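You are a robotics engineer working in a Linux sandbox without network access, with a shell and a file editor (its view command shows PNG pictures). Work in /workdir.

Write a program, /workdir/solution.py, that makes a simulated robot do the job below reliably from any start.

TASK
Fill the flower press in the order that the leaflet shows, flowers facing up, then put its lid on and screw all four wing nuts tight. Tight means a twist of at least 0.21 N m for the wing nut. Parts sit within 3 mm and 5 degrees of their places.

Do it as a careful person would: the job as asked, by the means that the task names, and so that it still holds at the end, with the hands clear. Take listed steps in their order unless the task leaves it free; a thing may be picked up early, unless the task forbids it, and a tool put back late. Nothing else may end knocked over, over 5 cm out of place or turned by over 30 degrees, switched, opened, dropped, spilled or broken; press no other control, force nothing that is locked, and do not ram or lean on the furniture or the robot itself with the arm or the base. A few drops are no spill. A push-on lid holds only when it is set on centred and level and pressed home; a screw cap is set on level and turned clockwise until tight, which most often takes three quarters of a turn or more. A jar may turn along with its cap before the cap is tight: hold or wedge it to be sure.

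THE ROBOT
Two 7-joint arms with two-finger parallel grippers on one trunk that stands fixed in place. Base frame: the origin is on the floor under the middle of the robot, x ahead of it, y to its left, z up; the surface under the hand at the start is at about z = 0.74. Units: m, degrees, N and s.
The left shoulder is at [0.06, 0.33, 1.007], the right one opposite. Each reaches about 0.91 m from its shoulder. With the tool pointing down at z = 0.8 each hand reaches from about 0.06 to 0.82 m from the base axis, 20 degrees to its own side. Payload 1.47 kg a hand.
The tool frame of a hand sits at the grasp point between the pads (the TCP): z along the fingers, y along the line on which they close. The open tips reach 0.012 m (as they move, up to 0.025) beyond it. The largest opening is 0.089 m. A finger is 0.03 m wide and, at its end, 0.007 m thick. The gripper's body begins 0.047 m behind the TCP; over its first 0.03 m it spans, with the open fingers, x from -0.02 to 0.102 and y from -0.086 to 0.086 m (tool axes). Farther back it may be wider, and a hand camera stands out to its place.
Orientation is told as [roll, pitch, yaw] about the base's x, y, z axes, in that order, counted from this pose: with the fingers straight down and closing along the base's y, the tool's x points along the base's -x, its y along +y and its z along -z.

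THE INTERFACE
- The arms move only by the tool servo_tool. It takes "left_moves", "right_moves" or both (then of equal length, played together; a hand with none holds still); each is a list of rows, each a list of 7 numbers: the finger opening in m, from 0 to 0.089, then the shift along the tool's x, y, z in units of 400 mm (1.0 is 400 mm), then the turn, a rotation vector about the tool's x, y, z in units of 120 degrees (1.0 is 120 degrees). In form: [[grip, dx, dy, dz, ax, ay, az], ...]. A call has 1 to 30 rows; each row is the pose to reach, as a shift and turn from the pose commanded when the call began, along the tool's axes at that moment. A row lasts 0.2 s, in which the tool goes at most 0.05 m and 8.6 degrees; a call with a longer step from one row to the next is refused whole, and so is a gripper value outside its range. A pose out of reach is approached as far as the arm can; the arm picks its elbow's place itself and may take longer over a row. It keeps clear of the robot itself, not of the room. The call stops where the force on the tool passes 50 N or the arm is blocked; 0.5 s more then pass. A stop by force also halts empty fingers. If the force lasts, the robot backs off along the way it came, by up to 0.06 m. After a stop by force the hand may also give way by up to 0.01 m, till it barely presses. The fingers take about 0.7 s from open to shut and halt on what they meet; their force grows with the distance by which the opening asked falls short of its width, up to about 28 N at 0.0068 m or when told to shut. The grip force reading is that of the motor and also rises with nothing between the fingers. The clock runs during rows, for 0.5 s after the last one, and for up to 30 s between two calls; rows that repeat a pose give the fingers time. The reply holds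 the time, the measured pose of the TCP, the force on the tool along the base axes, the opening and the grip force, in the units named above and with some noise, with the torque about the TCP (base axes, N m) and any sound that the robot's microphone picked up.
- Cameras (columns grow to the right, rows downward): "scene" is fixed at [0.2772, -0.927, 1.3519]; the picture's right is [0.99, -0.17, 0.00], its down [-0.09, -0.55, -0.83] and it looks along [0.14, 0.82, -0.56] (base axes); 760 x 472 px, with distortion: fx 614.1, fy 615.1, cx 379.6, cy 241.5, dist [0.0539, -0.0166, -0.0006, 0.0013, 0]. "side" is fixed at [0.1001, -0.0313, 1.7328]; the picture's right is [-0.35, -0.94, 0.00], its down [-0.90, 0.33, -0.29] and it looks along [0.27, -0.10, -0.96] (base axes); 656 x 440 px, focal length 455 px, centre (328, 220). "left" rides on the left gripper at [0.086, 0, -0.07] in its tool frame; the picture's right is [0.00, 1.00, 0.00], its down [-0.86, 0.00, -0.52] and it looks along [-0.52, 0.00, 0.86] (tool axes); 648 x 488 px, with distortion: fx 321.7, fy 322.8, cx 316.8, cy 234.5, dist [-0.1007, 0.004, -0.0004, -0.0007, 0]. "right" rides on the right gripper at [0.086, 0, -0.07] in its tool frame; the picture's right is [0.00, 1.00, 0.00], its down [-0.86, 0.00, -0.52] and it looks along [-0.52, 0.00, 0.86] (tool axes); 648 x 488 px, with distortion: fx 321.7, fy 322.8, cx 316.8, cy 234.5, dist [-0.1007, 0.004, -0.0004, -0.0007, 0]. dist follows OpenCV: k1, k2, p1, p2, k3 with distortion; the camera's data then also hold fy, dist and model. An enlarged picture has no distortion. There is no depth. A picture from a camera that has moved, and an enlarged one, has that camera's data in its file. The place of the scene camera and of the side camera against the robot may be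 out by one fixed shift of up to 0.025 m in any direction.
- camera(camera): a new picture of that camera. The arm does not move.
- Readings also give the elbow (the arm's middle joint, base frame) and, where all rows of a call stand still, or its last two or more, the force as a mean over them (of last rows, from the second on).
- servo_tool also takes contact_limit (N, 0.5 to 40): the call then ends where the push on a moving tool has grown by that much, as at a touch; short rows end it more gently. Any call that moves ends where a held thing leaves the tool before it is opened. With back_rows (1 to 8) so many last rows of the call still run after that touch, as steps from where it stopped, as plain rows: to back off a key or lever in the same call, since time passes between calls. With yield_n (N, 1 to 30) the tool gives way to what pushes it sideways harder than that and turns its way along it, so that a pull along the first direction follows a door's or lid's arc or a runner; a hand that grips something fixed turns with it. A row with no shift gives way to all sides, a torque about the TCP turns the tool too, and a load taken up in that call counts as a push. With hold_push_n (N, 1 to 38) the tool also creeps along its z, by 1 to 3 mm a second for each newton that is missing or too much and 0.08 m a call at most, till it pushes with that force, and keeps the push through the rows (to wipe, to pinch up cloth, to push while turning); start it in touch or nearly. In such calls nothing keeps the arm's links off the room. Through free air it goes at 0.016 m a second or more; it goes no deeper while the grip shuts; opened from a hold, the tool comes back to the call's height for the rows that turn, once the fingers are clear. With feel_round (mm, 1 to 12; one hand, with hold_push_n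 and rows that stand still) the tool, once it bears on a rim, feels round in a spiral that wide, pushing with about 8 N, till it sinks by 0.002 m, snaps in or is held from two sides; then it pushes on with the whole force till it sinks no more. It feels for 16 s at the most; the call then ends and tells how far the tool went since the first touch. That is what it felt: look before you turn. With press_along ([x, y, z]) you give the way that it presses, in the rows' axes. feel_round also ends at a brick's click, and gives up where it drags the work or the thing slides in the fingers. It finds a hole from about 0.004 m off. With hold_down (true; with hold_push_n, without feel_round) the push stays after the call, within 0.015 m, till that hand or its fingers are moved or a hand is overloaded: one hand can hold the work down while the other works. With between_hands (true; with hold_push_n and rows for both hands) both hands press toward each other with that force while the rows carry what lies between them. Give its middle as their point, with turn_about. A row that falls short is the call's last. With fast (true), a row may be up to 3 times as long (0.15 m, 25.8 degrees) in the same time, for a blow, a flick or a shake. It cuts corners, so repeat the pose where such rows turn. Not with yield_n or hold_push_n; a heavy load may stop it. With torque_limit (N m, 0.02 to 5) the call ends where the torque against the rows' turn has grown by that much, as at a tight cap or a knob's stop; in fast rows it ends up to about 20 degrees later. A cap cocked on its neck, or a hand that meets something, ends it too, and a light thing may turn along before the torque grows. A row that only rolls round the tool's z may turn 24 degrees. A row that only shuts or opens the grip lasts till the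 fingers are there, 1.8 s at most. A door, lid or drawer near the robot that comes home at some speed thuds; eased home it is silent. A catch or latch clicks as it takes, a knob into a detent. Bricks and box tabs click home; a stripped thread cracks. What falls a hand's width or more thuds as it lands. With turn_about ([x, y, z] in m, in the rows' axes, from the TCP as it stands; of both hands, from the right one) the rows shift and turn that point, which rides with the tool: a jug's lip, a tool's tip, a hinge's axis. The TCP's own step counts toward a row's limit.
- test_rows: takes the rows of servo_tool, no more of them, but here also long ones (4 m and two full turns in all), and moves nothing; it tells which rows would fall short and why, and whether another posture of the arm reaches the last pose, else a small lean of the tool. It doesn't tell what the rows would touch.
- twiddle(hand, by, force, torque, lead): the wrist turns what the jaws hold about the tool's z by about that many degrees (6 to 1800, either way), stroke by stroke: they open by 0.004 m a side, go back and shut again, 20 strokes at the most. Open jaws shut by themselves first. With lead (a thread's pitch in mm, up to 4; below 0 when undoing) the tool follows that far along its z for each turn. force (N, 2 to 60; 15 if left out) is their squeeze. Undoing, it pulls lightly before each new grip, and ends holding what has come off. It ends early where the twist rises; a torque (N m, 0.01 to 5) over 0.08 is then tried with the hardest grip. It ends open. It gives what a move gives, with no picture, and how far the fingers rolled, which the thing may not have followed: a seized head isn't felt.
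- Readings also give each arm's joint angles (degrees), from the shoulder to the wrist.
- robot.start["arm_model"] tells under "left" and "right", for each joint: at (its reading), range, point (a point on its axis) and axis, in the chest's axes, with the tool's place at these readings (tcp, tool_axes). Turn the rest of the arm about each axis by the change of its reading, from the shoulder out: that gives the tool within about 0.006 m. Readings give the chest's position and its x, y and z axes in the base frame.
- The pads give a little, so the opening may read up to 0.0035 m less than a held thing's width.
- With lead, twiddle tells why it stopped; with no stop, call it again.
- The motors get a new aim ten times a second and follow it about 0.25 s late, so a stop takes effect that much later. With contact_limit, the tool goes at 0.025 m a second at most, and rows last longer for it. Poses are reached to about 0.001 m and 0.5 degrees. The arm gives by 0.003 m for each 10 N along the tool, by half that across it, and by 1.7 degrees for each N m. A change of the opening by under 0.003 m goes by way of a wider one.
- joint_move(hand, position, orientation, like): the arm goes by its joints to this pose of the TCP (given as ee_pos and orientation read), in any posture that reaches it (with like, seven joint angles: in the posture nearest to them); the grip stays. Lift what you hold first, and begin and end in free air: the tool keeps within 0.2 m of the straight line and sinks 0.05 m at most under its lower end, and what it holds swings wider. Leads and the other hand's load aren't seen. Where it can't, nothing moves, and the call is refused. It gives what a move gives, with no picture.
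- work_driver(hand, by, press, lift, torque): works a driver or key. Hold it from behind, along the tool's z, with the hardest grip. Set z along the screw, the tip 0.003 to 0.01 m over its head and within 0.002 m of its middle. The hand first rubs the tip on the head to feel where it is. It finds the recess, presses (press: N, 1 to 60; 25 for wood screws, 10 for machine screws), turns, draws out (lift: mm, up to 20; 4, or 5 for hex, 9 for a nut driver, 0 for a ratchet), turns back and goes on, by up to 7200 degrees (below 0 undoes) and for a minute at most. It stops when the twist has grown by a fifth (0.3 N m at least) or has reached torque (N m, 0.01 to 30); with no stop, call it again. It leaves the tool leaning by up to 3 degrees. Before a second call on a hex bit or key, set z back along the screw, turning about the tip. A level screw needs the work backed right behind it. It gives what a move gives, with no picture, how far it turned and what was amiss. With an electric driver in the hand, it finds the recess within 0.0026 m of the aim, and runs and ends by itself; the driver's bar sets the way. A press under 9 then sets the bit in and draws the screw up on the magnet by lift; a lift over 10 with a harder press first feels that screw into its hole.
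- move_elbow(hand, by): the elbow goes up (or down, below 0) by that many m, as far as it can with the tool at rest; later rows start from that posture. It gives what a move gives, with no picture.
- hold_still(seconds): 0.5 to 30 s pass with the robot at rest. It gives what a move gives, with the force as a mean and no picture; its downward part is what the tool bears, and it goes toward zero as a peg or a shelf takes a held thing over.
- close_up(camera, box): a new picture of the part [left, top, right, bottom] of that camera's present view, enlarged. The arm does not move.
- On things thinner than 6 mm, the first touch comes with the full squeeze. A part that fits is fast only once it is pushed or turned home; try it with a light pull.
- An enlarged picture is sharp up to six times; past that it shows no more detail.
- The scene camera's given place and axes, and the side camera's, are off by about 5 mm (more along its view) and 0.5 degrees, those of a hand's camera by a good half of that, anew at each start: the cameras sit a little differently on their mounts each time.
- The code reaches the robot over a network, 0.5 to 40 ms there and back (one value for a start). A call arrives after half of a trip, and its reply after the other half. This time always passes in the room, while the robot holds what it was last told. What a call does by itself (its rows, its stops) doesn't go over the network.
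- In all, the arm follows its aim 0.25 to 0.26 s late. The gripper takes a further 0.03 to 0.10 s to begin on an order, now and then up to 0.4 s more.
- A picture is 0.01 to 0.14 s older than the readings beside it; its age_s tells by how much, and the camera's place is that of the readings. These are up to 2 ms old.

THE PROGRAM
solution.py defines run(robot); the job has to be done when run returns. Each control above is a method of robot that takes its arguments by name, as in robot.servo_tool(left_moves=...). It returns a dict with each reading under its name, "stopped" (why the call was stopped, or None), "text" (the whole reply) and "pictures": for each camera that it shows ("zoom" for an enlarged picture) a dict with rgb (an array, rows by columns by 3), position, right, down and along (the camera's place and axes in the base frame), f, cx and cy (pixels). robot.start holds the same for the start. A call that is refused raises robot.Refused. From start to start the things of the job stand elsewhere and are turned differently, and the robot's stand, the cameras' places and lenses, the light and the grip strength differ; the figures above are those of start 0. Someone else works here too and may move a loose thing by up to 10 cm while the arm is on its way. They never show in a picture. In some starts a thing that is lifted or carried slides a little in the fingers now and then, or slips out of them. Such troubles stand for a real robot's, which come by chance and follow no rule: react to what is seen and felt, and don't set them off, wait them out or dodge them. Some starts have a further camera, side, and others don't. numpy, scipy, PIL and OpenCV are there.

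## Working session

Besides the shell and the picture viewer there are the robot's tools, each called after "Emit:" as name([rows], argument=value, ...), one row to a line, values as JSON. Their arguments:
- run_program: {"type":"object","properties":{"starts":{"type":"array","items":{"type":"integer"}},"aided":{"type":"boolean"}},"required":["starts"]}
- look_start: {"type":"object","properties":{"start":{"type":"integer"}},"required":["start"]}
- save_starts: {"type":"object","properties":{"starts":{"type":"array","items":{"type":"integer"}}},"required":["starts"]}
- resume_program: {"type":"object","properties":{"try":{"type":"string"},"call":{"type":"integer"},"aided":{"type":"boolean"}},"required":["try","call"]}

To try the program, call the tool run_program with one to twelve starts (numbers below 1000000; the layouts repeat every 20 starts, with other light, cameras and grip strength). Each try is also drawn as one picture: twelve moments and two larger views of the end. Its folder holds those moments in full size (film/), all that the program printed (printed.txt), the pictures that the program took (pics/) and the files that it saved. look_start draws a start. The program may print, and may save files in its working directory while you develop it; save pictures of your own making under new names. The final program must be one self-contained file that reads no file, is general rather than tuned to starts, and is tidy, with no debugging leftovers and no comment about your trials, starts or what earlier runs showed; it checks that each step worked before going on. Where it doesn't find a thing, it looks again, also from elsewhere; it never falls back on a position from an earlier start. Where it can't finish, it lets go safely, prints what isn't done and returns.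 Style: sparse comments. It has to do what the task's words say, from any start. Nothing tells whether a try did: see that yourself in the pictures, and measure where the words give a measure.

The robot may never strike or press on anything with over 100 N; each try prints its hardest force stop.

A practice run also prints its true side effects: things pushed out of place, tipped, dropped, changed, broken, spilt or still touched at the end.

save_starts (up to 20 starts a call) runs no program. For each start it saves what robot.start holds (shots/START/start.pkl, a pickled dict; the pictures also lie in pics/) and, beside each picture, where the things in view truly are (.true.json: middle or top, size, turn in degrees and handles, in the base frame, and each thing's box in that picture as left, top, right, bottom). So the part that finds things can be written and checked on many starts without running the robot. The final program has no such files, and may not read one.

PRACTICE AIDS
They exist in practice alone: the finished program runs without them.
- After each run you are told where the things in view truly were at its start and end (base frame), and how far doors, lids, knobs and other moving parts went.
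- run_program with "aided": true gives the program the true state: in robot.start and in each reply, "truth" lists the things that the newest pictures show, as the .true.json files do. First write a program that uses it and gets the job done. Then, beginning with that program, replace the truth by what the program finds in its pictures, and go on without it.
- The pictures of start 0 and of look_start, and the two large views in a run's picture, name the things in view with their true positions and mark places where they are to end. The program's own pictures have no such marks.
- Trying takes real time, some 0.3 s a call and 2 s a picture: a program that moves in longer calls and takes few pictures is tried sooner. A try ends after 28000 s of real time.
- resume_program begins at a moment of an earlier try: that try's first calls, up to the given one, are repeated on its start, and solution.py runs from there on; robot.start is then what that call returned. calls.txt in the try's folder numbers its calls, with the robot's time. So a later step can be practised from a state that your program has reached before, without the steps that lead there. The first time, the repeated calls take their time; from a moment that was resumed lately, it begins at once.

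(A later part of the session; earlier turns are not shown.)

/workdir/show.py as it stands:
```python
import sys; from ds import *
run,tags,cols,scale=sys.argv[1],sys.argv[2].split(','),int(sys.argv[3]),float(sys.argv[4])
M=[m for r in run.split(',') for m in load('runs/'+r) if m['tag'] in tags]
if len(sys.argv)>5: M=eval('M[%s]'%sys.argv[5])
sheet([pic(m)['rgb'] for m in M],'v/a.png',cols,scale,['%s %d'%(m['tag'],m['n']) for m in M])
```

Emit:
run_program(starts=[0,8,1], aided=true)

```text
start 0: the program ran to its end; ended at 733 s after 410 calls; force stops 0; side effects: press lid is still touched; picture: runs/017_start0/film.png
truly, at the start (base frame, m): corrugated card middle [0.36, 0.14, 0.808], turned -90.0 degrees; pansy blotter middle [0.514, -0.36, 0.808], turned -90.0 degrees; corrugated card middle [0.435, 0.14, 0.808], turned -90.0 degrees; fern blotter middle [0.439, -0.5, 0.808], turned -90.0 degrees; corrugated card middle [0.51, 0.14, 0.808], turned -90.0 degrees; marigold blotter middle [0.364, -0.375, 0.808], turned -90.0 degrees; flower press lid middle [0.5, -0.017, 0.76], turned -90.0 degrees; wing nut middle [0.484, -0.317, 0.756], turned 111.0 degrees; wing nut middle [0.605, -0.035, 0.756], turned -135.0 degrees; wing nut middle [0.356, 0.052, 0.756], turned -106.0 degrees; wing nut middle [0.419, -0.291, 0.756], turned 136.0 degrees; flower press base middle [0.48, -0.185, 0.768], turned -90.0 degrees; flower press drawing board middle [0.47, -0.185, 0.75], turned -90.0 degrees
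truly, at the end (base frame, m): corrugated card middle [0.48, -0.185, 0.768], turned -89.0 degrees; pansy blotter middle [0.48, -0.187, 0.761], turned -91.0 degrees; corrugated card middle [0.481, -0.187, 0.763], turned -90.0 degrees; fern blotter middle [0.481, -0.184, 0.766], turned -91.0 degrees; corrugated card middle [0.48, -0.187, 0.758], turned -91.0 degrees; marigold blotter middle [0.48, -0.184, 0.771], turned -89.0 degrees; flower press lid middle [0.481, -0.186, 0.799], turned -90.0 degrees; wing nut middle [0.484, -0.317, 0.756], turned 111.0 degrees; wing nut middle [0.605, -0.035, 0.756], turned -134.0 degrees; wing nut middle [0.356, 0.052, 0.756], turned -106.0 degrees; wing nut middle [0.419, -0.291, 0.756], turned 136.0 degrees; flower press base middle [0.48, -0.185, 0.768], turned -90.0 degrees; flower press drawing board middle [0.47, -0.185, 0.75], turned -90.0 degrees; flower press leaflet middle [0.771, -0.114, 0.873], turned -92.0 degrees
Not done: the lid does not go over the bolts

start 8: the program ran to its end; ended at 751 s after 414 calls; force stops 0; side effects: press nut c is still touched; picture: runs/017_start8/film.png
truly, at the start (base frame, m): corrugated card middle [0.36, 0.19, 0.808], turned -90.0 degrees; pansy blotter middle [0.514, -0.31, 0.808], turned -90.0 degrees; corrugated card middle [0.435, 0.19, 0.808], turned -90.0 degrees; fern blotter middle [0.439, -0.45, 0.808], turned -90.0 degrees; corrugated card middle [0.51, 0.19, 0.808], turned -90.0 degrees; marigold blotter middle [0.364, -0.325, 0.808], turned -90.0 degrees; flower press lid middle [0.5, 0.033, 0.76], turned -90.0 degrees; wing nut middle [0.365, -0.01, 0.756], turned 85.0 degrees; wing nut middle [0.298, 0.085, 0.745], turned 101.0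 degrees; wing nut middle [0.566, -0.272, 0.756], turned -139.0 degrees; wing nut middle [0.473, -0.52, 0.756], turned -65.0 degrees; flower press base middle [0.48, -0.135, 0.768], turned -90.0 degrees; flower press drawing board middle [0.47, -0.135, 0.75], turned -90.0 degrees; flower press leaflet middle [0.77, -0.085, 0.873], turned -95.0 degrees
truly, at the end (base frame, m): corrugated card middle [0.481, -0.136, 0.768], turned -91.0 degrees; pansy blotter middle [0.48, -0.134, 0.761], turned -90.0 degrees; corrugated card middle [0.482, -0.136, 0.763], turned -91.0 degrees; fern blotter middle [0.482, -0.135, 0.766], turned -92.0 degrees; corrugated card middle [0.48, -0.134, 0.758], turned -91.0 degrees; marigold blotter middle [0.478, -0.136, 0.77], turned -91.0 degrees; flower press lid middle [0.48, -0.136, 0.784], turned -91.0 degrees; wing nut middle [0.365, -0.01, 0.756], turned 85.0 degrees; wing nut middle [0.298, 0.085, 0.745], turned 101.0 degrees; wing nut middle [0.425, -0.19, 0.796], turned -119.0 degrees; wing nut middle [0.473, -0.52, 0.756], turned -65.0 degrees; flower press base middle [0.48, -0.136, 0.768], turned -90.0 degrees; flower press drawing board middle [0.47, -0.135, 0.75], turned -90.0 degrees; flower press leaflet middle [0.77, -0.085, 0.873], turned -95.0 degrees
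Not done: the nut does not take the thread

start 1: the program ran to its end; ended at 413 s after 223 calls; force stops 0; side effects: none; picture: runs/017_start1/film.png
truly, at the start (base frame, m): corrugated card middle [0.51, 0.24, 0.808], turned -90.0 degrees; pansy blotter middle [0.664, -0.26, 0.808], turned -90.0 degrees; corrugated card middle [0.585, 0.24, 0.808], turned -90.0 degrees; fern blotter middle [0.589, -0.4, 0.808], turned -90.0 degrees; corrugated card middle [0.66, 0.24, 0.808], turned -90.0 degrees; marigold blotter middle [0.514, -0.275, 0.808], turned -90.0 degrees; flower press lid middle [0.65, 0.083, 0.76], turned -90.0 degrees; wing nut middle [0.54, 0.308, 0.756], turned -47.0 degrees; wing nut middle [0.759, 0.092, 0.756], turned -175.0 degrees; wing nut middle [0.731, -0.151, 0.756], turned 39.0 degrees; wing nut middle [0.515, 0.035, 0.756], turned -75.0 degrees; flower press base middle [0.63, -0.085, 0.768], turned -90.0 degrees; flower press drawing board middle [0.62, -0.085, 0.75], turned -90.0 degrees
truly, at the end (base frame, m): corrugated card middle [0.51, 0.24, 0.808], turned -90.0 degrees; pansy blotter middle [0.629, -0.087, 0.761], turned -93.0 degrees; corrugated card middle [0.629, -0.084, 0.763], turned -90.0 degrees; fern blotter middle [0.629, -0.084, 0.766], turned -90.0 degrees; corrugated card middle [0.63, -0.087, 0.758], turned -90.0 degrees; marigold blotter middle [0.514, -0.275, 0.808], turned -90.0 degrees; flower press lid middle [0.65, 0.083, 0.76], turned -90.0 degrees; wing nut middle [0.54, 0.308, 0.756], turned -47.0 degrees; wing nut middle [0.759, 0.092, 0.756], turned -175.0 degrees; wing nut middle [0.73, -0.151, 0.756], turned 39.0 degrees; wing nut middle [0.515, 0.035, 0.756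], turned -75.0 degrees; flower press base middle [0.63, -0.085, 0.768], turned -90.0 degrees; flower press drawing board middle [0.619, -0.085, 0.75], turned -90.0 degrees; flower press leaflet middle [0.921, -0.109, 0.873], turned -93.0 degrees
Not done: the fern does not lie face up in the press
```

```bash
cd /workdir && f(){ grep -v "fly\|overhead\|find_sheet\|square_up\|add_sheet\|stopped in" $1 | sed 's/ y-90//g; s/ t0//g; s/P(//g;s/0\.0,0\.0,//g; s/\[0.*768\] -9.\.0//' | cut -c1-170; }; f runs/017_start0/log.txt | grep -v "take_sheet\|lay_sheet"
```

```text
#12 t18 find_press () -> None
 #20 t32 calibrate () -> (-2.1,-2.1,4.8|0.1,0.3,-0.2) 479.1,-184.0,754.9|0.3))
     press z 781.9 -> 781.8 xy [ 0.4491 -0.2138] F [0.3 0.7 0.1] [-0.7 -0.2  2.9] M [0.01 0.03 0.01]
 #24 t41 calibrate () -> (-2.4,0.3,2.5|0.5,0.3,-0.0) 479.1,-184.1,758.4|0.2))
#24 t41 gauge (right) -> None
#26 t47 read_order () -> (card pansy card fern card marigold)
 #37 t68 calibrate () -> (-1.0,0.0,3.4|0.2,0.0,-0.2) 480.3,-184.1,755.6|0.4))
     press z 781.0 -> 780.9 xy [ 0.4486 -0.1547] F [-0.3  0.9  0.4] [-1.3  1.5  3.2] M [0.03 0.04 0.01]
 #41 t76 calibrate () -> (-0.8,1.7,2.2|0.5,-0.1,-0.1) 480.3,-184.0,757.5|0.3))
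#41 t76 gauge (left) -> None
  #53 t103 see_in_hand (left 6.7,0.0,70.9|-89.8,6.3,6.3) 0.003) -> 6.4,0.0,71.0|-89.8,6.7,6.7)
   TRUTH  card 0,2,67 y-89 t24
  #66 t124 see_top (right card) -> -0.0,-2.1,0.0|0.4)
   TRUTH  card 0,-2,1
     settle 2 [ 0.2 -0.5  0.2] [-10  17  28 131 -36  46  45] F [-0.4 -0.8  0.2]
  #72 t133 nudge (-0.0,-60.0,0.6|180.0) 0.00205) -> None
  #74 t137 see_top (right card) -> 0.2,1.8,0.0|-0.3)
   TRUTH  card 0,2,1
     settle 2 [-0.  -0.2  0.3] [ -4  17  26 134  22  26   1] F [ 0.2  0.2 -0.1]
  #80 t146 nudge (0.0,60.0,0.6|0.0) 0.001839) -> None
  #82 t150 see_top (right card) -> 0.1,-2.0,0.0|0.3)
   TRUTH  card 0,-2,1
     settle 1 [ 0.7 -0.3 -0.5] [-12  17  30 131 -37  46  45] F [-0.2 -0.4  0.4]
  #87 t158 nudge (-0.0,-60.0,0.6|180.0) 0.002007) -> None
  #89 t162 see_top (right card) -> 0.3,0.8,0.0|0.3)
   TRUTH  card 0,1,1
  #101 t185 see_in_hand (right 17.0,0.0,67.2|88.8,17.3,-17.3) 0.002) -> 15.0,-0.0,65.3|88.8,17.2,-17.2)
   TRUTH  pans 1,-3,73 t25 | card 0,1,1
  #114 t206 see_top (left pansy) -> 0.0,2.1,0.0|-0.4)
   TRUTH  pans 0,2,4 | card 1,-1,1
     settle 1 [0.7 0.6 0.5] [ -7  17  29 134  20  26   2] F [-0.9  0.  -0.7]
  #122 t222 nudge (0.0,60.0,3.6|0.0) 0.002077) -> None
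  #127 t231 see_top (left pansy) -> 0.0,2.1,0.0|-0.4)
   TRUTH  pans 0,2,4 | card 1,1,1
     settle 2 [ 0.3 -0.1 -0. ] [ -5  17  27 134  22  26   2] F [0.4 0.4 0.3]
  #136 t247 nudge (0.0,60.0,3.6|0.0) 0.00212) -> None
  #141 t257 see_top (left pansy) -> 0.6,-0.7,0.0|-0.1)
   TRUTH  pans 0,-1,4 | card 1,-1,1
  #153 t281 see_in_hand (left 7.1,0.0,70.3|-89.8,6.2,6.2) 0.003) -> 6.4,0.0,71.3|-89.8,6.6,6.6)
   TRUTH  pans 0,-1,4 | card -1,2,73 y-89 t24 | card 1,-1,1
  #166 t303 see_top (right card) -> 0.0,-1.8,0.0|0.2)
   TRUTH  pans 0,-1,4 | card 0,-2,6 | card 1,-1,1
     settle 1 [-0.7  0.1  0.4] [-11  16  28 131 -35  46  44] F [-0.6  0.8 -0.5]
  #171 t311 nudge (-0.0,-60.0,5.6|180.0) 0.001808) -> None
  #173 t315 see_top (right card) -> 0.1,-0.8,0.0|0.3)
   TRUTH  pans 1,1,4 | card 0,-1,6 | card 1,1,1
  #185 t339 see_in_hand (right 17.6,0.0,67.6|88.8,16.9,-16.9) 0.002) -> 16.2,-0.0,68.0|88.8,17.0,-17.0)
   TRUTH  pans 1,1,4 | card 0,-1,6 y-89 | fern 0,-3,77 t25 | card 1,1,1
  #198 t360 see_top (left fern) -> 0.0,2.2,0.0|-0.4)
   TRUTH  pans 1,1,4 | card 0,2,6 | fern 0,2,9 | card 1,1,1
     settle 2 [-0.1  0.8  0.9] [ -8  16  30 134  20  26   4] F [ 0.1 -0.3 -0.5]
  #207 t376 nudge (0.0,60.0,8.6|0.0) 0.002152) -> None
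  #212 t384 see_top (left fern) -> 0.1,2.0,0.0|-0.7)
   TRUTH  pans 1,0,4 t1 | card 0,0,7 t1 | fern 0,2,9 y-91 t1 | card 1,0,1
     settle 3 [ 0.2  0.5 -0.5] [ -7  16  30 134  20  26   3] F [ 0.8  0.8 -0.5]
  #222 t402 nudge (0.0,60.0,8.6|0.0) 0.00199) -> None
  #227 t411 see_top (left fern) -> -0.0,2.2,0.0|-0.0)
   TRUTH  pans 0,-2,4 y-91 | card 1,0,6 | fern 0,2,9 | card 0,-2,1 y-91
     settle 1 [-0.2  0.2 -0.3] [ -5  16  27 134  22  27   2] F [0.  0.4 0.1]
  #235 t426 nudge (0.0,60.0,8.6|0.0) 0.002184) -> None
  #240 t436 see_top (left fern) -> 0.1,2.1,0.0|0.4)
   TRUTH  pans 0,-2,4 y-91 | card 1,-1,6 | fern 0,2,9 | card 0,-2,1 y-91
     settle 1 [0.5 0.8 0.4] [ -8  16  30 134  20  26   3] F [ 0.1  0.8 -0.5]
  #248 t452 nudge (0.0,60.0,8.6|0.0) 0.002079) -> None
  #253 t462 see_top (left fern) -> 0.6,1.4,0.0|0.2)
   TRUTH  pans 0,-2,4 y-91 | card 1,-2,6 | fern 1,2,9 | card 0,-2,1 y-91
  #265 t487 see_in_hand (left 6.9,0.0,70.9|-89.8,6.3,6.3) 0.003) -> 6.8,0.0,72.0|-89.8,6.7,6.7)
   TRUTH  card 1,3,77 t24 | pans 0,-2,4 y-91 | card 0,-2,6 | fern 1,2,9 | card 0,-2,1 y-91
  #278 t508 see_top (right card) -> -1.8,-1.4,0.0|0.2)
   TRUTH  card 0,-1,11 y-89 | pans 0,-2,4 y-91 | card 0,-2,6 | fern 0,2,9 | card 0,-2,1 y-91
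     settle 1 [-0.7 -0.6 -0. ] [ -1  14  20 130   1  54 -72] F [-0.7 -0.5 -0.1]
  #283 t515 nudge (-610.6|90.0) 0.001774) -> None
  #285 t518 see_top (right card) -> -2.0,-0.1,0.0|1.4)
   TRUTH  card -1,-1,11 y-88 | pans 0,-2,4 y-91 | card 1,-2,6 | fern 0,2,9 | card 0,-2,1 y-91
     settle 2 [0.1 0.4 0.2] [  1  15  21 129   2  54 -69] F [ 0.   0.2 -0.2]
  #291 t526 nudge (-60.0,25.0,10.6|90.0) 0.002084) -> None
  #293 t528 see_top (right card) -> -2.9,0.8,0.0|2.2)
   TRUTH  card -2,0,11 y-88 | pans 0,-2,4 y-91 | card 1,-2,6 | fern -1,2,9 | card 0,-2,1 y-91
     settle 2 [0.2 0.4 0.3] [  2  15  21 129   2  54 -69] F [ 0.4 -1.  -0.1]
  #299 t536 nudge (-60.0,25.0,10.6|90.0) 0.003321) -> None
  #301 t538 see_top (right card) -> -2.1,0.3,0.0|1.2)
   TRUTH  card -1,-1,11 y-89 | pans 0,-2,4 y-91 | card 1,-2,6 | fern -1,1,9 y-91 | card 0,-2,1 y-91
     settle 1 [ 0.5 -0.5  0.3] [  2  15  20 128   2  54 -69] F [-0.7 -0.6 -0.7]
  #306 t546 nudge (-60.0,25.0,10.6|90.0) 0.002125) -> None
  #308 t548 see_top (right card) -> -2.3,0.1,0.0|1.0)
   TRUTH  card -1,-1,11 y-89 | pans 0,-2,4 y-91 | card 1,-2,6 | fern 1,1,9 y-91 | card 0,-2,1 y-91
  #320 t572 see_in_hand (right 16.6,0.0,67.2|88.8,17.2,-17.2) 0.002) -> 15.5,-0.0,66.5|88.8,17.1,-17.1)
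   TRUTH  card -1,-1,11 y-89 | pans 0,-2,4 y-91 | card 1,-2,6 | fern 1,1,9 y-91 | card 0,-2,1 y-91 | mari -2,-4,79 t25
  #333 t592 see_top (left marigold) -> -1.3,2.4,0.0|0.2)
   TRUTH  card -1,1,11 y-89 | pans 0,-2,4 y-91 | card 1,-2,6 | fern 1,1,9 y-91 | card 0,-2,1 y-91 | mari 0,2,14
     settle 1 [-0.4  0.2  1.2] [ -5  15  27 134  22  28   2] F [-0.5  0.5 -0.7]
  #341 t607 nudge (0.0,60.0,13.6|0.0) 0.002374) -> None
  #346 t618 see_top (left marigold) -> -2.0,1.9,0.0|0.2)
   TRUTH  card -1,1,11 y-89 | pans 0,-2,4 y-91 | card 1,-2,6 | fern 1,1,9 y-91 | card 0,-2,1 y-91 | mari 0,2,14 y-89
     settle 1 [-0.6  0.2  0. ] [  1  13  18 130   2  54 -73] F [-0.5  0.8  0.6]
  #354 t633 nudge (-613.6|90.0) 0.001968) -> None
  #359 t642 see_top (left marigold) -> -1.3,1.7,0.0|0.1)
   TRUTH  card 0,1,11 y-89 | pans 0,-2,4 y-91 | card 1,-2,6 | fern 1,1,9 y-91 | card 0,-2,1 y-91 | mari -1,1,14 y-89
     settle 2 [ 0.2 -0.9  0.5] [ -8  15  30 134  21  28   2] F [-0.2  0.1 -0.1]
  #368 t657 nudge (0.0,60.0,13.6|0.0) 0.001723) -> None
  #373 t666 see_top (left marigold) -> -1.3,1.8,0.0|0.4)
   TRUTH  card 0,1,11 y-89 | pans 0,-2,4 y-91 | card 1,-2,6 | fern 1,1,9 y-91 | card 0,-2,1 y-91 | mari -1,1,14 y-89
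     settle 1 [-0.3  0.4  0.3] [ -8  15  29 134  21  27   2] F [-0.2  1.1  0.8]
  #381 t681 nudge (0.0,60.0,13.6|0.0) 0.001801) -> None
  #386 t691 see_top (left marigold) -> -1.2,1.3,0.0|0.2)
   TRUTH  card 0,0,11 y-89 | pans 0,-2,4 y-91 | card 1,-2,6 | fern 1,1,9 y-91 | card 0,-2,1 y-91 | mari 0,1,14 y-89
  #396 t708 find_lid () -> 501.5,-17.4,757.5|0.4)
 #405 t727 take_lid () -> (right -0.1,-0.0,26.4|127.3,-127.3,-0.0) 480.1,-185.3,782.4|0.6))
   HELD lower_lid yaw 1 tilt 0: lid 0,-1,-2 y-89
     settle 2 [ 0.3 -0.4  0.1] [ -4   8  23 133  -5  40 112] F [ 0.7 -0.3 -1.7]
TROUBLE in lower_lid the lid does not go over the bolts q [-24 -18  -3 119  -1  79 -57] [ -4   9  23 133  -6  39 113]
TROUBLE in add_lid the lid does not go over the bolts q [-24 -18  -3 119  -1  79 -57] [ -4   9  23 133  -6  39 113]
END t733 real 875 calls 410
```

```bash
cd /workdir && grep "stopped in" runs/017_start0/log.txt | tail -1; sed -n '/find_lid/,$p' runs/017_start8/log.txt | grep -v fly | cut -c1-210; grep -h "TRUTH" runs/017_start1/log.txt | tail -2;  grep -h "^  S" runs/008_start0/log.txt runs/009_start0/log.txt | tail -3 | cut -c1-400; python3 show.py 017_start1 overhead 3 0.6 -3:
```

```text
  #410 t733 stopped in row 5 (right hand): the force on the tool changed 
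  #372 t666 find_lid () -> P(500.8,31.9,757.2|0.0,0.0,-0.1)
 #381 t687 take_lid () -> (right P(0.4,0.0,26.4|-127.2,127.2,-0.1) P(480.5,-137.4,781.9|0.0,0.0,-0.8))
   HELD lower_lid yaw -1 tilt 0: lid 0,1,-1 y-91 t0
     settle 1 [-0.5  0.3  0.2] [  6  11  19 129  -6  40 120] F [-0.8  0.4 -2. ]
  #385 t693 stopped in row 12 (right hand): the force on the tool change 
 #385 t693 lower_lid (right P(0.4,0.0,26.4|-127.2,127.2,-0.1) P(480.5,-137.4,781.9|0.0,0.0,-0.8)) -> None
#387 t695 add_lid () -> None
  #397 t714 survey (0.05) -> None
   spots [[304, 86], [367, -9], [474, -517], [567, -269]]
   #401 t719 fit_nut () -> (P(566.5,-272.5,749.2|-0.7,-0.7,40.8) 0.796)
  #401 t719 see_nut (right [ 0.5666 -0.2693  0.7549]) -> P(566.4,-272.4,748.9|0.0,0.0,40.8)
   TRUTH nut 365,-10,756 y85 t0 | nut 298,85,745 y101 t119 | nut 566,-272,756 y-139 t0 | nut 473,-520,756 y-65 t0
  #401 t719 nut_plan (P(566.4,-272.4,748.9|0.0,0.0,40.8) False) -> (right P(566.4,-272.4,781.4|62.7,-168.7,-0.0) 0.018 None)
     settle 1 [-0.  -0.4 -0.2] [-18  26  25 119 -17  39 158] F [ 0.5 -0.4  0.1]
 #406 t732 take_nut () -> P(-0.3,0.0,32.3|0.0,-180.0,-0.0)
   HELD start_nut yaw -19 tilt 0: nut 0,0,-1 y161 t1
     settle 2 [ 0.5 -0.   0.2] [ -27   -1   48  144    1   36 -140] F [0.  0.4 0.1]
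  #412 t745 stopped in row 6 (right hand): the force on the tool changed 
     press z 820.8 -> 820.8 xy [ 0.4255 -0.1908] F [ 0.4 -0.1 -0.2] [-1.2 -0.4  3.2] M [0.   0.03 0.  ]
     press z 820.8 -> 820.7 xy [ 0.4249 -0.1908] F [-1.2 -0.4  3.2] [-0.5  2.   3.8] M [0.04 0.   0.02]
TROUBLE in start_nut the nut does not take the thread q [-26 -18  -2 119   0  80 -58] [-19   0  40 144   0  36 140]
TROUBLE in add_nut the nut does not take the thread q [-26 -18  -2 119   0  80 -58] [-19   0  40 144   0  36 140]
END t751 real 913 calls 414
   TRUTH [0.63, -0.085, 0.768] -90.0 pans 0,-2,4 y-93 t0 | card -1,-2,6 y-90 t0 | card 0,-2,1 y-90 t0
   TRUTH [0.63, -0.085, 0.768] -90.0 pans -1,-2,4 y-93 t0 | card -1,-2,6 y-90 t0 | fern -1,-3,77 y-90 t25 | card 0,-2,1 y-90 t0
  S down card 0,-2,11 y-91 t0 | blot -1,-1,4 y-91 t0 | card 0,-2,6 y-90 t0 | blot -1,-1,9 y-93 t0 | card 0,-2,1 y-90 t0 | lid -1,-1,27 y-90 t0 | nut -54,-54,33 y-85 t0 | base -1,-1,11 y-90 t0
  S down card 0,-2,11 y-91 t0 | blot -1,-1,4 y-92 t0 | card 0,-2,6 y-90 t0 | blot -1,-1,9 y-93 t0 | card 0,-2,1 y-90 t0 | lid -1,-1,27 y-90 t0 | nut -54,-53,33 y-85 t0 | base -1,0,11 y-90 t0
  S down card 1,-2,12 y-90 t0 | blot 1,-1,4 y-91 t0 | card 1,-2,6 y-89 t0 | blot 1,-1,9 y-92 t0 | card 1,-2,1 y-89 t0 | lid 1,-1,28 y-89 t0 | nut 54,-54,32 y-80 t0 | nut -52,-54,33 y-85 t0 | base 1,-1,11 y-90 t0
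```

View /workdir/v/a.png

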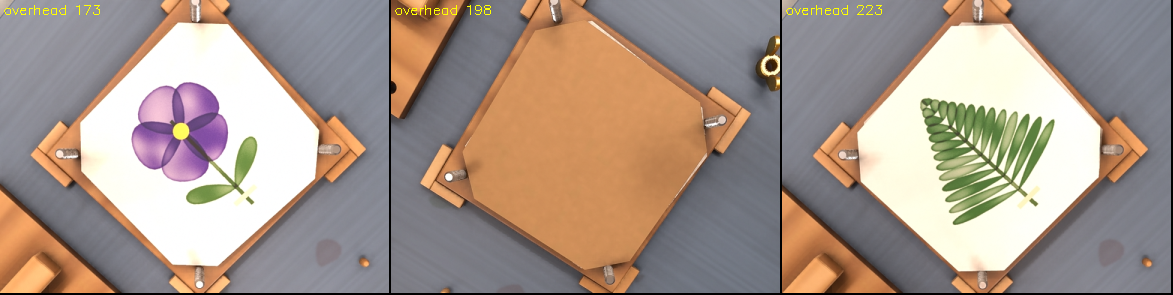

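```bash
cd /workdir && ls && cat src/a_core.py
```

```text
build.sh
cal.pkl
dev
ds.py
log.txt
m.py
meas.py
mock.py
mont.py
pics
runs
shots
show.py
solution.py
src
start0
summ.py
summ2.py
t1.py
t2.py
t3.py
tdbg.py
tdbg2.py
tdbg3.py
tv.py
tv1.py
tv2.py
tv3.py
tv4.py
v
"""Fill a flower press as its leaflet shows, put its lid on and tighten the four wing nuts."""
import itertools

import cv2
import numpy as np
from scipy import ndimage
from scipy.optimize import least_squares, minimize
from scipy.spatial import KDTree
from scipy.spatial.transform import Rotation

X, Y, Z = np.eye(3)
DOWN = np.diag([-1.0, 1.0, -1.0])

# The robot
OPEN = 0.089
TIP, FINGER = 0.023, 0.0067
WRIST = 0.247
REACH = 0.695
HIGH = 1.02
LENS = np.array([0.086, 0.0, -0.07])
SIGHT = np.array([-0.342, 0.0, 0.940])

# The kit
TABLE = 0.74
BOARD = 0.008
PLATE, PLATE_HALF = 0.009, 0.066
BOLT_AT, BOLT_HEIGHT = 0.054, 0.031
SHEET_HALF, CHAMFER = 0.06, 0.02
CARD, BLOTTER = 0.003, 0.002
PITCH = 0.001


class Trouble(Exception):
    """A step did not work."""


def vec(*values):
    return np.array(values, float)


def unit(v):
    return v / np.linalg.norm(v)


def rot(axis, degrees):
    return Rotation.from_rotvec(np.radians(degrees) * unit(axis)).as_matrix()


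def turn_of(R):
    return np.degrees(Rotation.from_matrix(R).as_rotvec())


def heading(v):
    return np.degrees(np.arctan2(v[1], v[0]))


def wrap(angle, period=360):
    return (angle + period / 2) % period - period / 2


def swing(a, b):
    """The least rotation that takes direction a to direction b."""
    axis = np.cross(a, b)
    if np.linalg.norm(axis) < 1e-9:
        return np.eye(3)
    return rot(axis, np.degrees(np.arctan2(np.linalg.norm(axis), a @ b)))


def down(yaw):
    return rot(Z, yaw) @ DOWN


class Pose:
    def __init__(self, p=(0, 0, 0), R=np.eye(3)):
        self.p, self.R = np.array(p, float), np.array(R, float)

    def __matmul__(self, other):
        if isinstance(other, Pose):
            return Pose(self @ other.p, self.R @ other.R)
        return other @ self.R.T + self.p

    def __add__(self, shift):
        return Pose(self.p + shift, self.R)

    def inverse(self):
        return Pose(-self.R.T @ self.p, self.R.T)

    def slid(self, x, y, degrees=0.0, z=0.0):
        """The pose after a shift along its own axes and a turn about its own z."""
        return self @ Pose((x, y, z), rot(Z, degrees))

    @property
    def yaw(self):
        return heading(self.R[:, 0])


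class View:
    """A picture with the pose of its camera."""

    def __init__(self, picture, correction=Pose()):
        self.rgb = cv2.GaussianBlur(picture["rgb"].astype(np.float32), (0, 0), 0.7)
        axes = np.array([picture["right"], picture["down"], picture["along"]]).T
        self.given = Pose(picture["position"], Rotation.from_matrix(axes).as_matrix())
        self.camera = self.given @ correction
        self.focal = vec(picture["f"], picture.get("fy", picture["f"]))
        self.centre = vec(picture["cx"], picture["cy"])
        self.dist = picture.get("dist", np.zeros(5))

    def project(self, points, camera=None):
        local = (camera or self.camera).inverse() @ points
        x, y = np.moveaxis(local[..., :2] / np.maximum(local[..., 2:], 1e-3), -1, 0)
        k1, k2, p1, p2, k3 = self.dist
        r2 = np.minimum(x * x + y * y, 2.5)
        k = 1 + r2 * (k1 + r2 * (k2 + r2 * k3))
        bent = [x * k + 2 * p1 * x * y + p2 * (r2 + 2 * x * x), y * k + p1 * (r2 + 2 * y * y) + 2 * p2 * x * y]
        return np.stack(bent, -1) * self.focal + self.centre

    def sample(self, pixels):
        """Colours at these pixels, NaN outside the picture."""
        return cv2.remap(self.rgb, pixels.astype(np.float32), None, cv2.INTER_LINEAR, borderValue=(np.nan,) * 3)

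    def flat(self, plane, half, step):
        """The picture redrawn on a plane (rows along its x, columns along its y), with the points drawn."""
        a, b = (np.arange(-h, h + step / 2, step) for h in half)
        points = plane @ np.stack(np.meshgrid(a, b, [0.0], indexing="ij"), -1)[:, :, 0]
        return self.sample(self.project(points)), points


class Arm:
    def __init__(self, robot, name):
        self.robot, self.name = robot, name
        self.side = 1 if name == "left" else -1
        self.shoulder = np.array(robot.start["chest position"]) + vec(0.06, 0.33 * self.side, 0)
        self.correction, self.bias, self.base = Pose(), np.zeros(3), None
        self.read(robot.start)
        self.aim, self.opening = self.pose, OPEN

    def read(self, reply):
        R = Rotation.from_euler("xyz", reply[self.name + "_orientation"], degrees=True).as_matrix()
        self.pose = Pose(reply[self.name + "_ee_pos"] + self.bias, R @ DOWN)
        self.width = reply[self.name + "_width"]
        self.force = np.array(reply[self.name + "_ft_force"])
        self.moment = np.array(reply[self.name + "_moment"])
        self.last_joint = reply[self.name + "_joint angles"][-1]
        self.stopped = reply["stopped"]

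    def stretch(self, pose):
        return np.linalg.norm(pose @ (-WRIST * Z) - self.shoulder)

    def twist(self, pose, last_joint=0.0):
        """The yaw of a tool pose, counted so that the last joint stands nearest to this angle."""
        yaw = heading((swing(pose.R[:, 2], -Z) @ pose.R @ DOWN)[:, 0])
        middle = heading(pose @ (-WRIST * Z) - self.shoulder) + (180 + last_joint) * self.side
        return middle + wrap(yaw - middle)

    def reaches(self, pose):
        wrist = pose @ (-WRIST * Z) - self.shoulder
        last_joint = self.twist(pose) - heading(wrist) - 180 * self.side
        return self.stretch(pose) < REACH and np.hypot(*wrist[:2]) > 0.19 and abs(last_joint) < 165

    def arrived(self):
        error = self.aim.inverse() @ self.pose
        return np.linalg.norm(error.p) < 0.005 and np.linalg.norm(turn_of(error.R)) < 3

    def wait(self, seconds):
        self.read(self.robot.hold_still(seconds=seconds))

    def play(self, steps, **limits):
        """Run through (pose, opening) steps; False if a call was stopped."""
        while steps:
            back, rows, last = self.aim.inverse(), [], np.zeros(3)
            for pose, opening in steps[:30]:
                step = back @ pose
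                turn = turn_of(step.R)
                if np.linalg.norm(turn - last) > 90:
                    turn -= 360 * unit(turn)
                rows.append([float(v) for v in (opening, *step.p / 0.4, *turn / 120)])
                last = turn
            (self.aim, self.opening), steps = steps[len(rows) - 1], steps[len(rows):]
            self.read(self.robot.servo_tool(**{self.name + "_moves": rows}, **limits))
            if not self.stopped and not self.arrived():
                self.wait(1.5)
            if self.stopped or not self.arrived():
                self.aim = self.pose
                return False
            error = self.aim.inverse() @ self.pose
            # Rows count from the commanded pose, which is only known through the measured one.
            self.aim = self.aim @ Pose(0.15 * error.p, rot(turn_of(error.R) + 1e-9, 0.3 * np.linalg.norm(turn_of(error.R))))
        return True

    @staticmethod
    def line(start, goal, turn, step):
        def between(k):
            z = unit(start.R[:, 2] * (1 - k) + goal.R[:, 2] * k)
            return Pose(start.p + (goal.p - start.p) * k, swing(-Z, z) @ down(turn[0] + (turn[1] - turn[0]) * k))

        count = max(1, int(np.ceil(np.linalg.norm(goal.p - start.p) / step)))
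        while True:
            poses = [between(k) for k in np.linspace(0, 1, count + 1)]
            largest = max(np.linalg.norm(turn_of(a.R.T @ b.R)) for a, b in zip(poses, poses[1:]))
            if largest < 8.4:
                return poses[1:]
            count = max(count + 1, int(count * largest / 8.4))

    def attempt(self, *goals, opening=None, step=0.048, rest=0, **limits):
        opening = self.opening if opening is None else opening
        poses, yaw = [self.aim], self.twist(self.aim, self.last_joint)
        for goal in goals:
            turn = self.twist(goal) - yaw
            turn = wrap(turn) if abs(wrap(turn)) < 6 else turn
            poses += self.line(poses[-1], goal, (yaw, yaw + turn), step)
            yaw += turn
        return self.play([(pose, opening) for pose in poses[1:] + poses[-1:] * rest], **limits)

    def move(self, *goals, **options):
        if not self.attempt(*goals, **options):
            raise Trouble(f"the {self.name} arm did not get through: {self.stopped or 'out of reach'}")

    def settle(self, goal, within=0.0007, tries=5, **options):
        """Go to a pose and aim anew until the hand is measured to be there."""
        self.move(goal, rest=1, **options)
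        for _ in range(tries):
            miss = self.pose.p - goal.p
            if np.linalg.norm(miss * (1, 1, 0.6)) < within:
                break
            again = Pose(self.aim.p - 0.5 * miss, goal.R)
            self.move(again + 0.002 * Z, again, rest=1)

    def touch(self, depth, force=3, step=0.001):
        """Go down until something is met; False if nothing is."""
        self.attempt(self.aim + -depth * Z, step=step, contact_limit=force)
        return bool(self.stopped)

    def press(self, force, steps=None, **limits):
        """Push lightly along the tool, standing still or through these steps."""
        self.play(steps or [(self.aim, self.opening)] * 6, hold_push_n=force, **limits)
        self.aim = self.pose

    def grip(self, opening):
        self.play([(self.aim, opening)])
        return self.width

    def travel(self, goal, height, **options):
        """Go to a pose by a way that keeps the TCP at this height or above."""
        legs = [p + (height - p.p[2]) * Z for p in (self.aim, goal) if p.p[2] < height - 0.005]
        self.move(*legs, goal, **options)

    def viewpoint(self, target, eye, roll=None):
        """The tool pose that has the camera at eye, or as near as the arm reaches, looking at target.

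        At roll 0 the camera is on the shoulder's side of the hand, at 180 on the far side."""
        while True:
            out = (eye - self.shoulder) * vec(1, 1, 0)
            turned = np.interp(np.linalg.norm(out), (0.3, 0.55), (60, 170)) if roll is None else roll
            R = down(heading(out) + self.side * turned)
            R = swing(R @ SIGHT, unit(target - eye)) @ R
            pose = Pose(eye - R @ LENS, R)
            if self.stretch(pose) < REACH:
                return pose
            eye = eye - 0.01 * unit(out)

    def picture(self, target=None, radius=None):
        """The whole view, or an enlarged one of the ball of this radius round the target."""
        if radius is None:
            reply = self.robot.camera(camera=self.name)
            self.lens = View(reply["pictures"][self.name])
            self.lens.camera = self.pose.inverse() @ self.lens.camera
            return View(reply["pictures"][self.name], self.correction)
        local = self.pose.inverse() @ target
        size = vec(*self.lens.rgb.shape[1::-1])
        half = np.minimum(self.lens.focal[0] * radius / np.linalg.norm(local - LENS) * vec(4 / 3, 1), size / 2 - 2)
        middle = np.clip(self.lens.project(local), half + 1, size - half - 1)
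        box = [int(v) for v in (*(middle - half), *(middle + half))]
        return View(self.robot.close_up(camera=self.name, box=box)["pictures"]["zoom"], self.correction)

    def wake(self):
        """Take the hand to a known posture, and match its readings to the place given for its camera."""
        self.park()
        self.wait(0.5)
        self.bias = self.bias + self.picture().given.p - self.pose @ LENS

    def look(self, target, eye, radius=None, roll=None, height=0.93):
        self.travel(self.viewpoint(target, eye, roll), height, opening=OPEN, rest=2)
        return self.picture(target, radius)

    def fly(self, goal, posture):
        """Go through free air to a pose, by the joints if possible, so that the arm unwinds."""
        self.travel(Pose(self.aim.p * (1, 1, 0) + max(self.aim.p[2], HIGH) * Z, self.aim.R), HIGH)
        angles = Rotation.from_matrix(goal.R @ DOWN).as_euler("xyz", degrees=True)
        try:
            self.read(self.robot.joint_move(hand=self.name, position=goal.p.tolist(), orientation=angles.tolist(),
                                            like=list(posture)))
            self.aim = goal if not self.stopped else self.pose
        except self.robot.Refused:
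            self.move(goal)

    def park(self):
        place = Pose(self.shoulder + vec(0.34, 0.18 * self.side, 0.06), down(150 * self.side))
        if np.linalg.norm(self.aim.p - place.p) > 0.01:
            self.travel(Pose(place.p, swing(self.aim.R[:, 2], -Z) @ self.aim.R), 0.98)
            self.fly(place, (-28, 0, 0, 110, 0, 70, -58))
```

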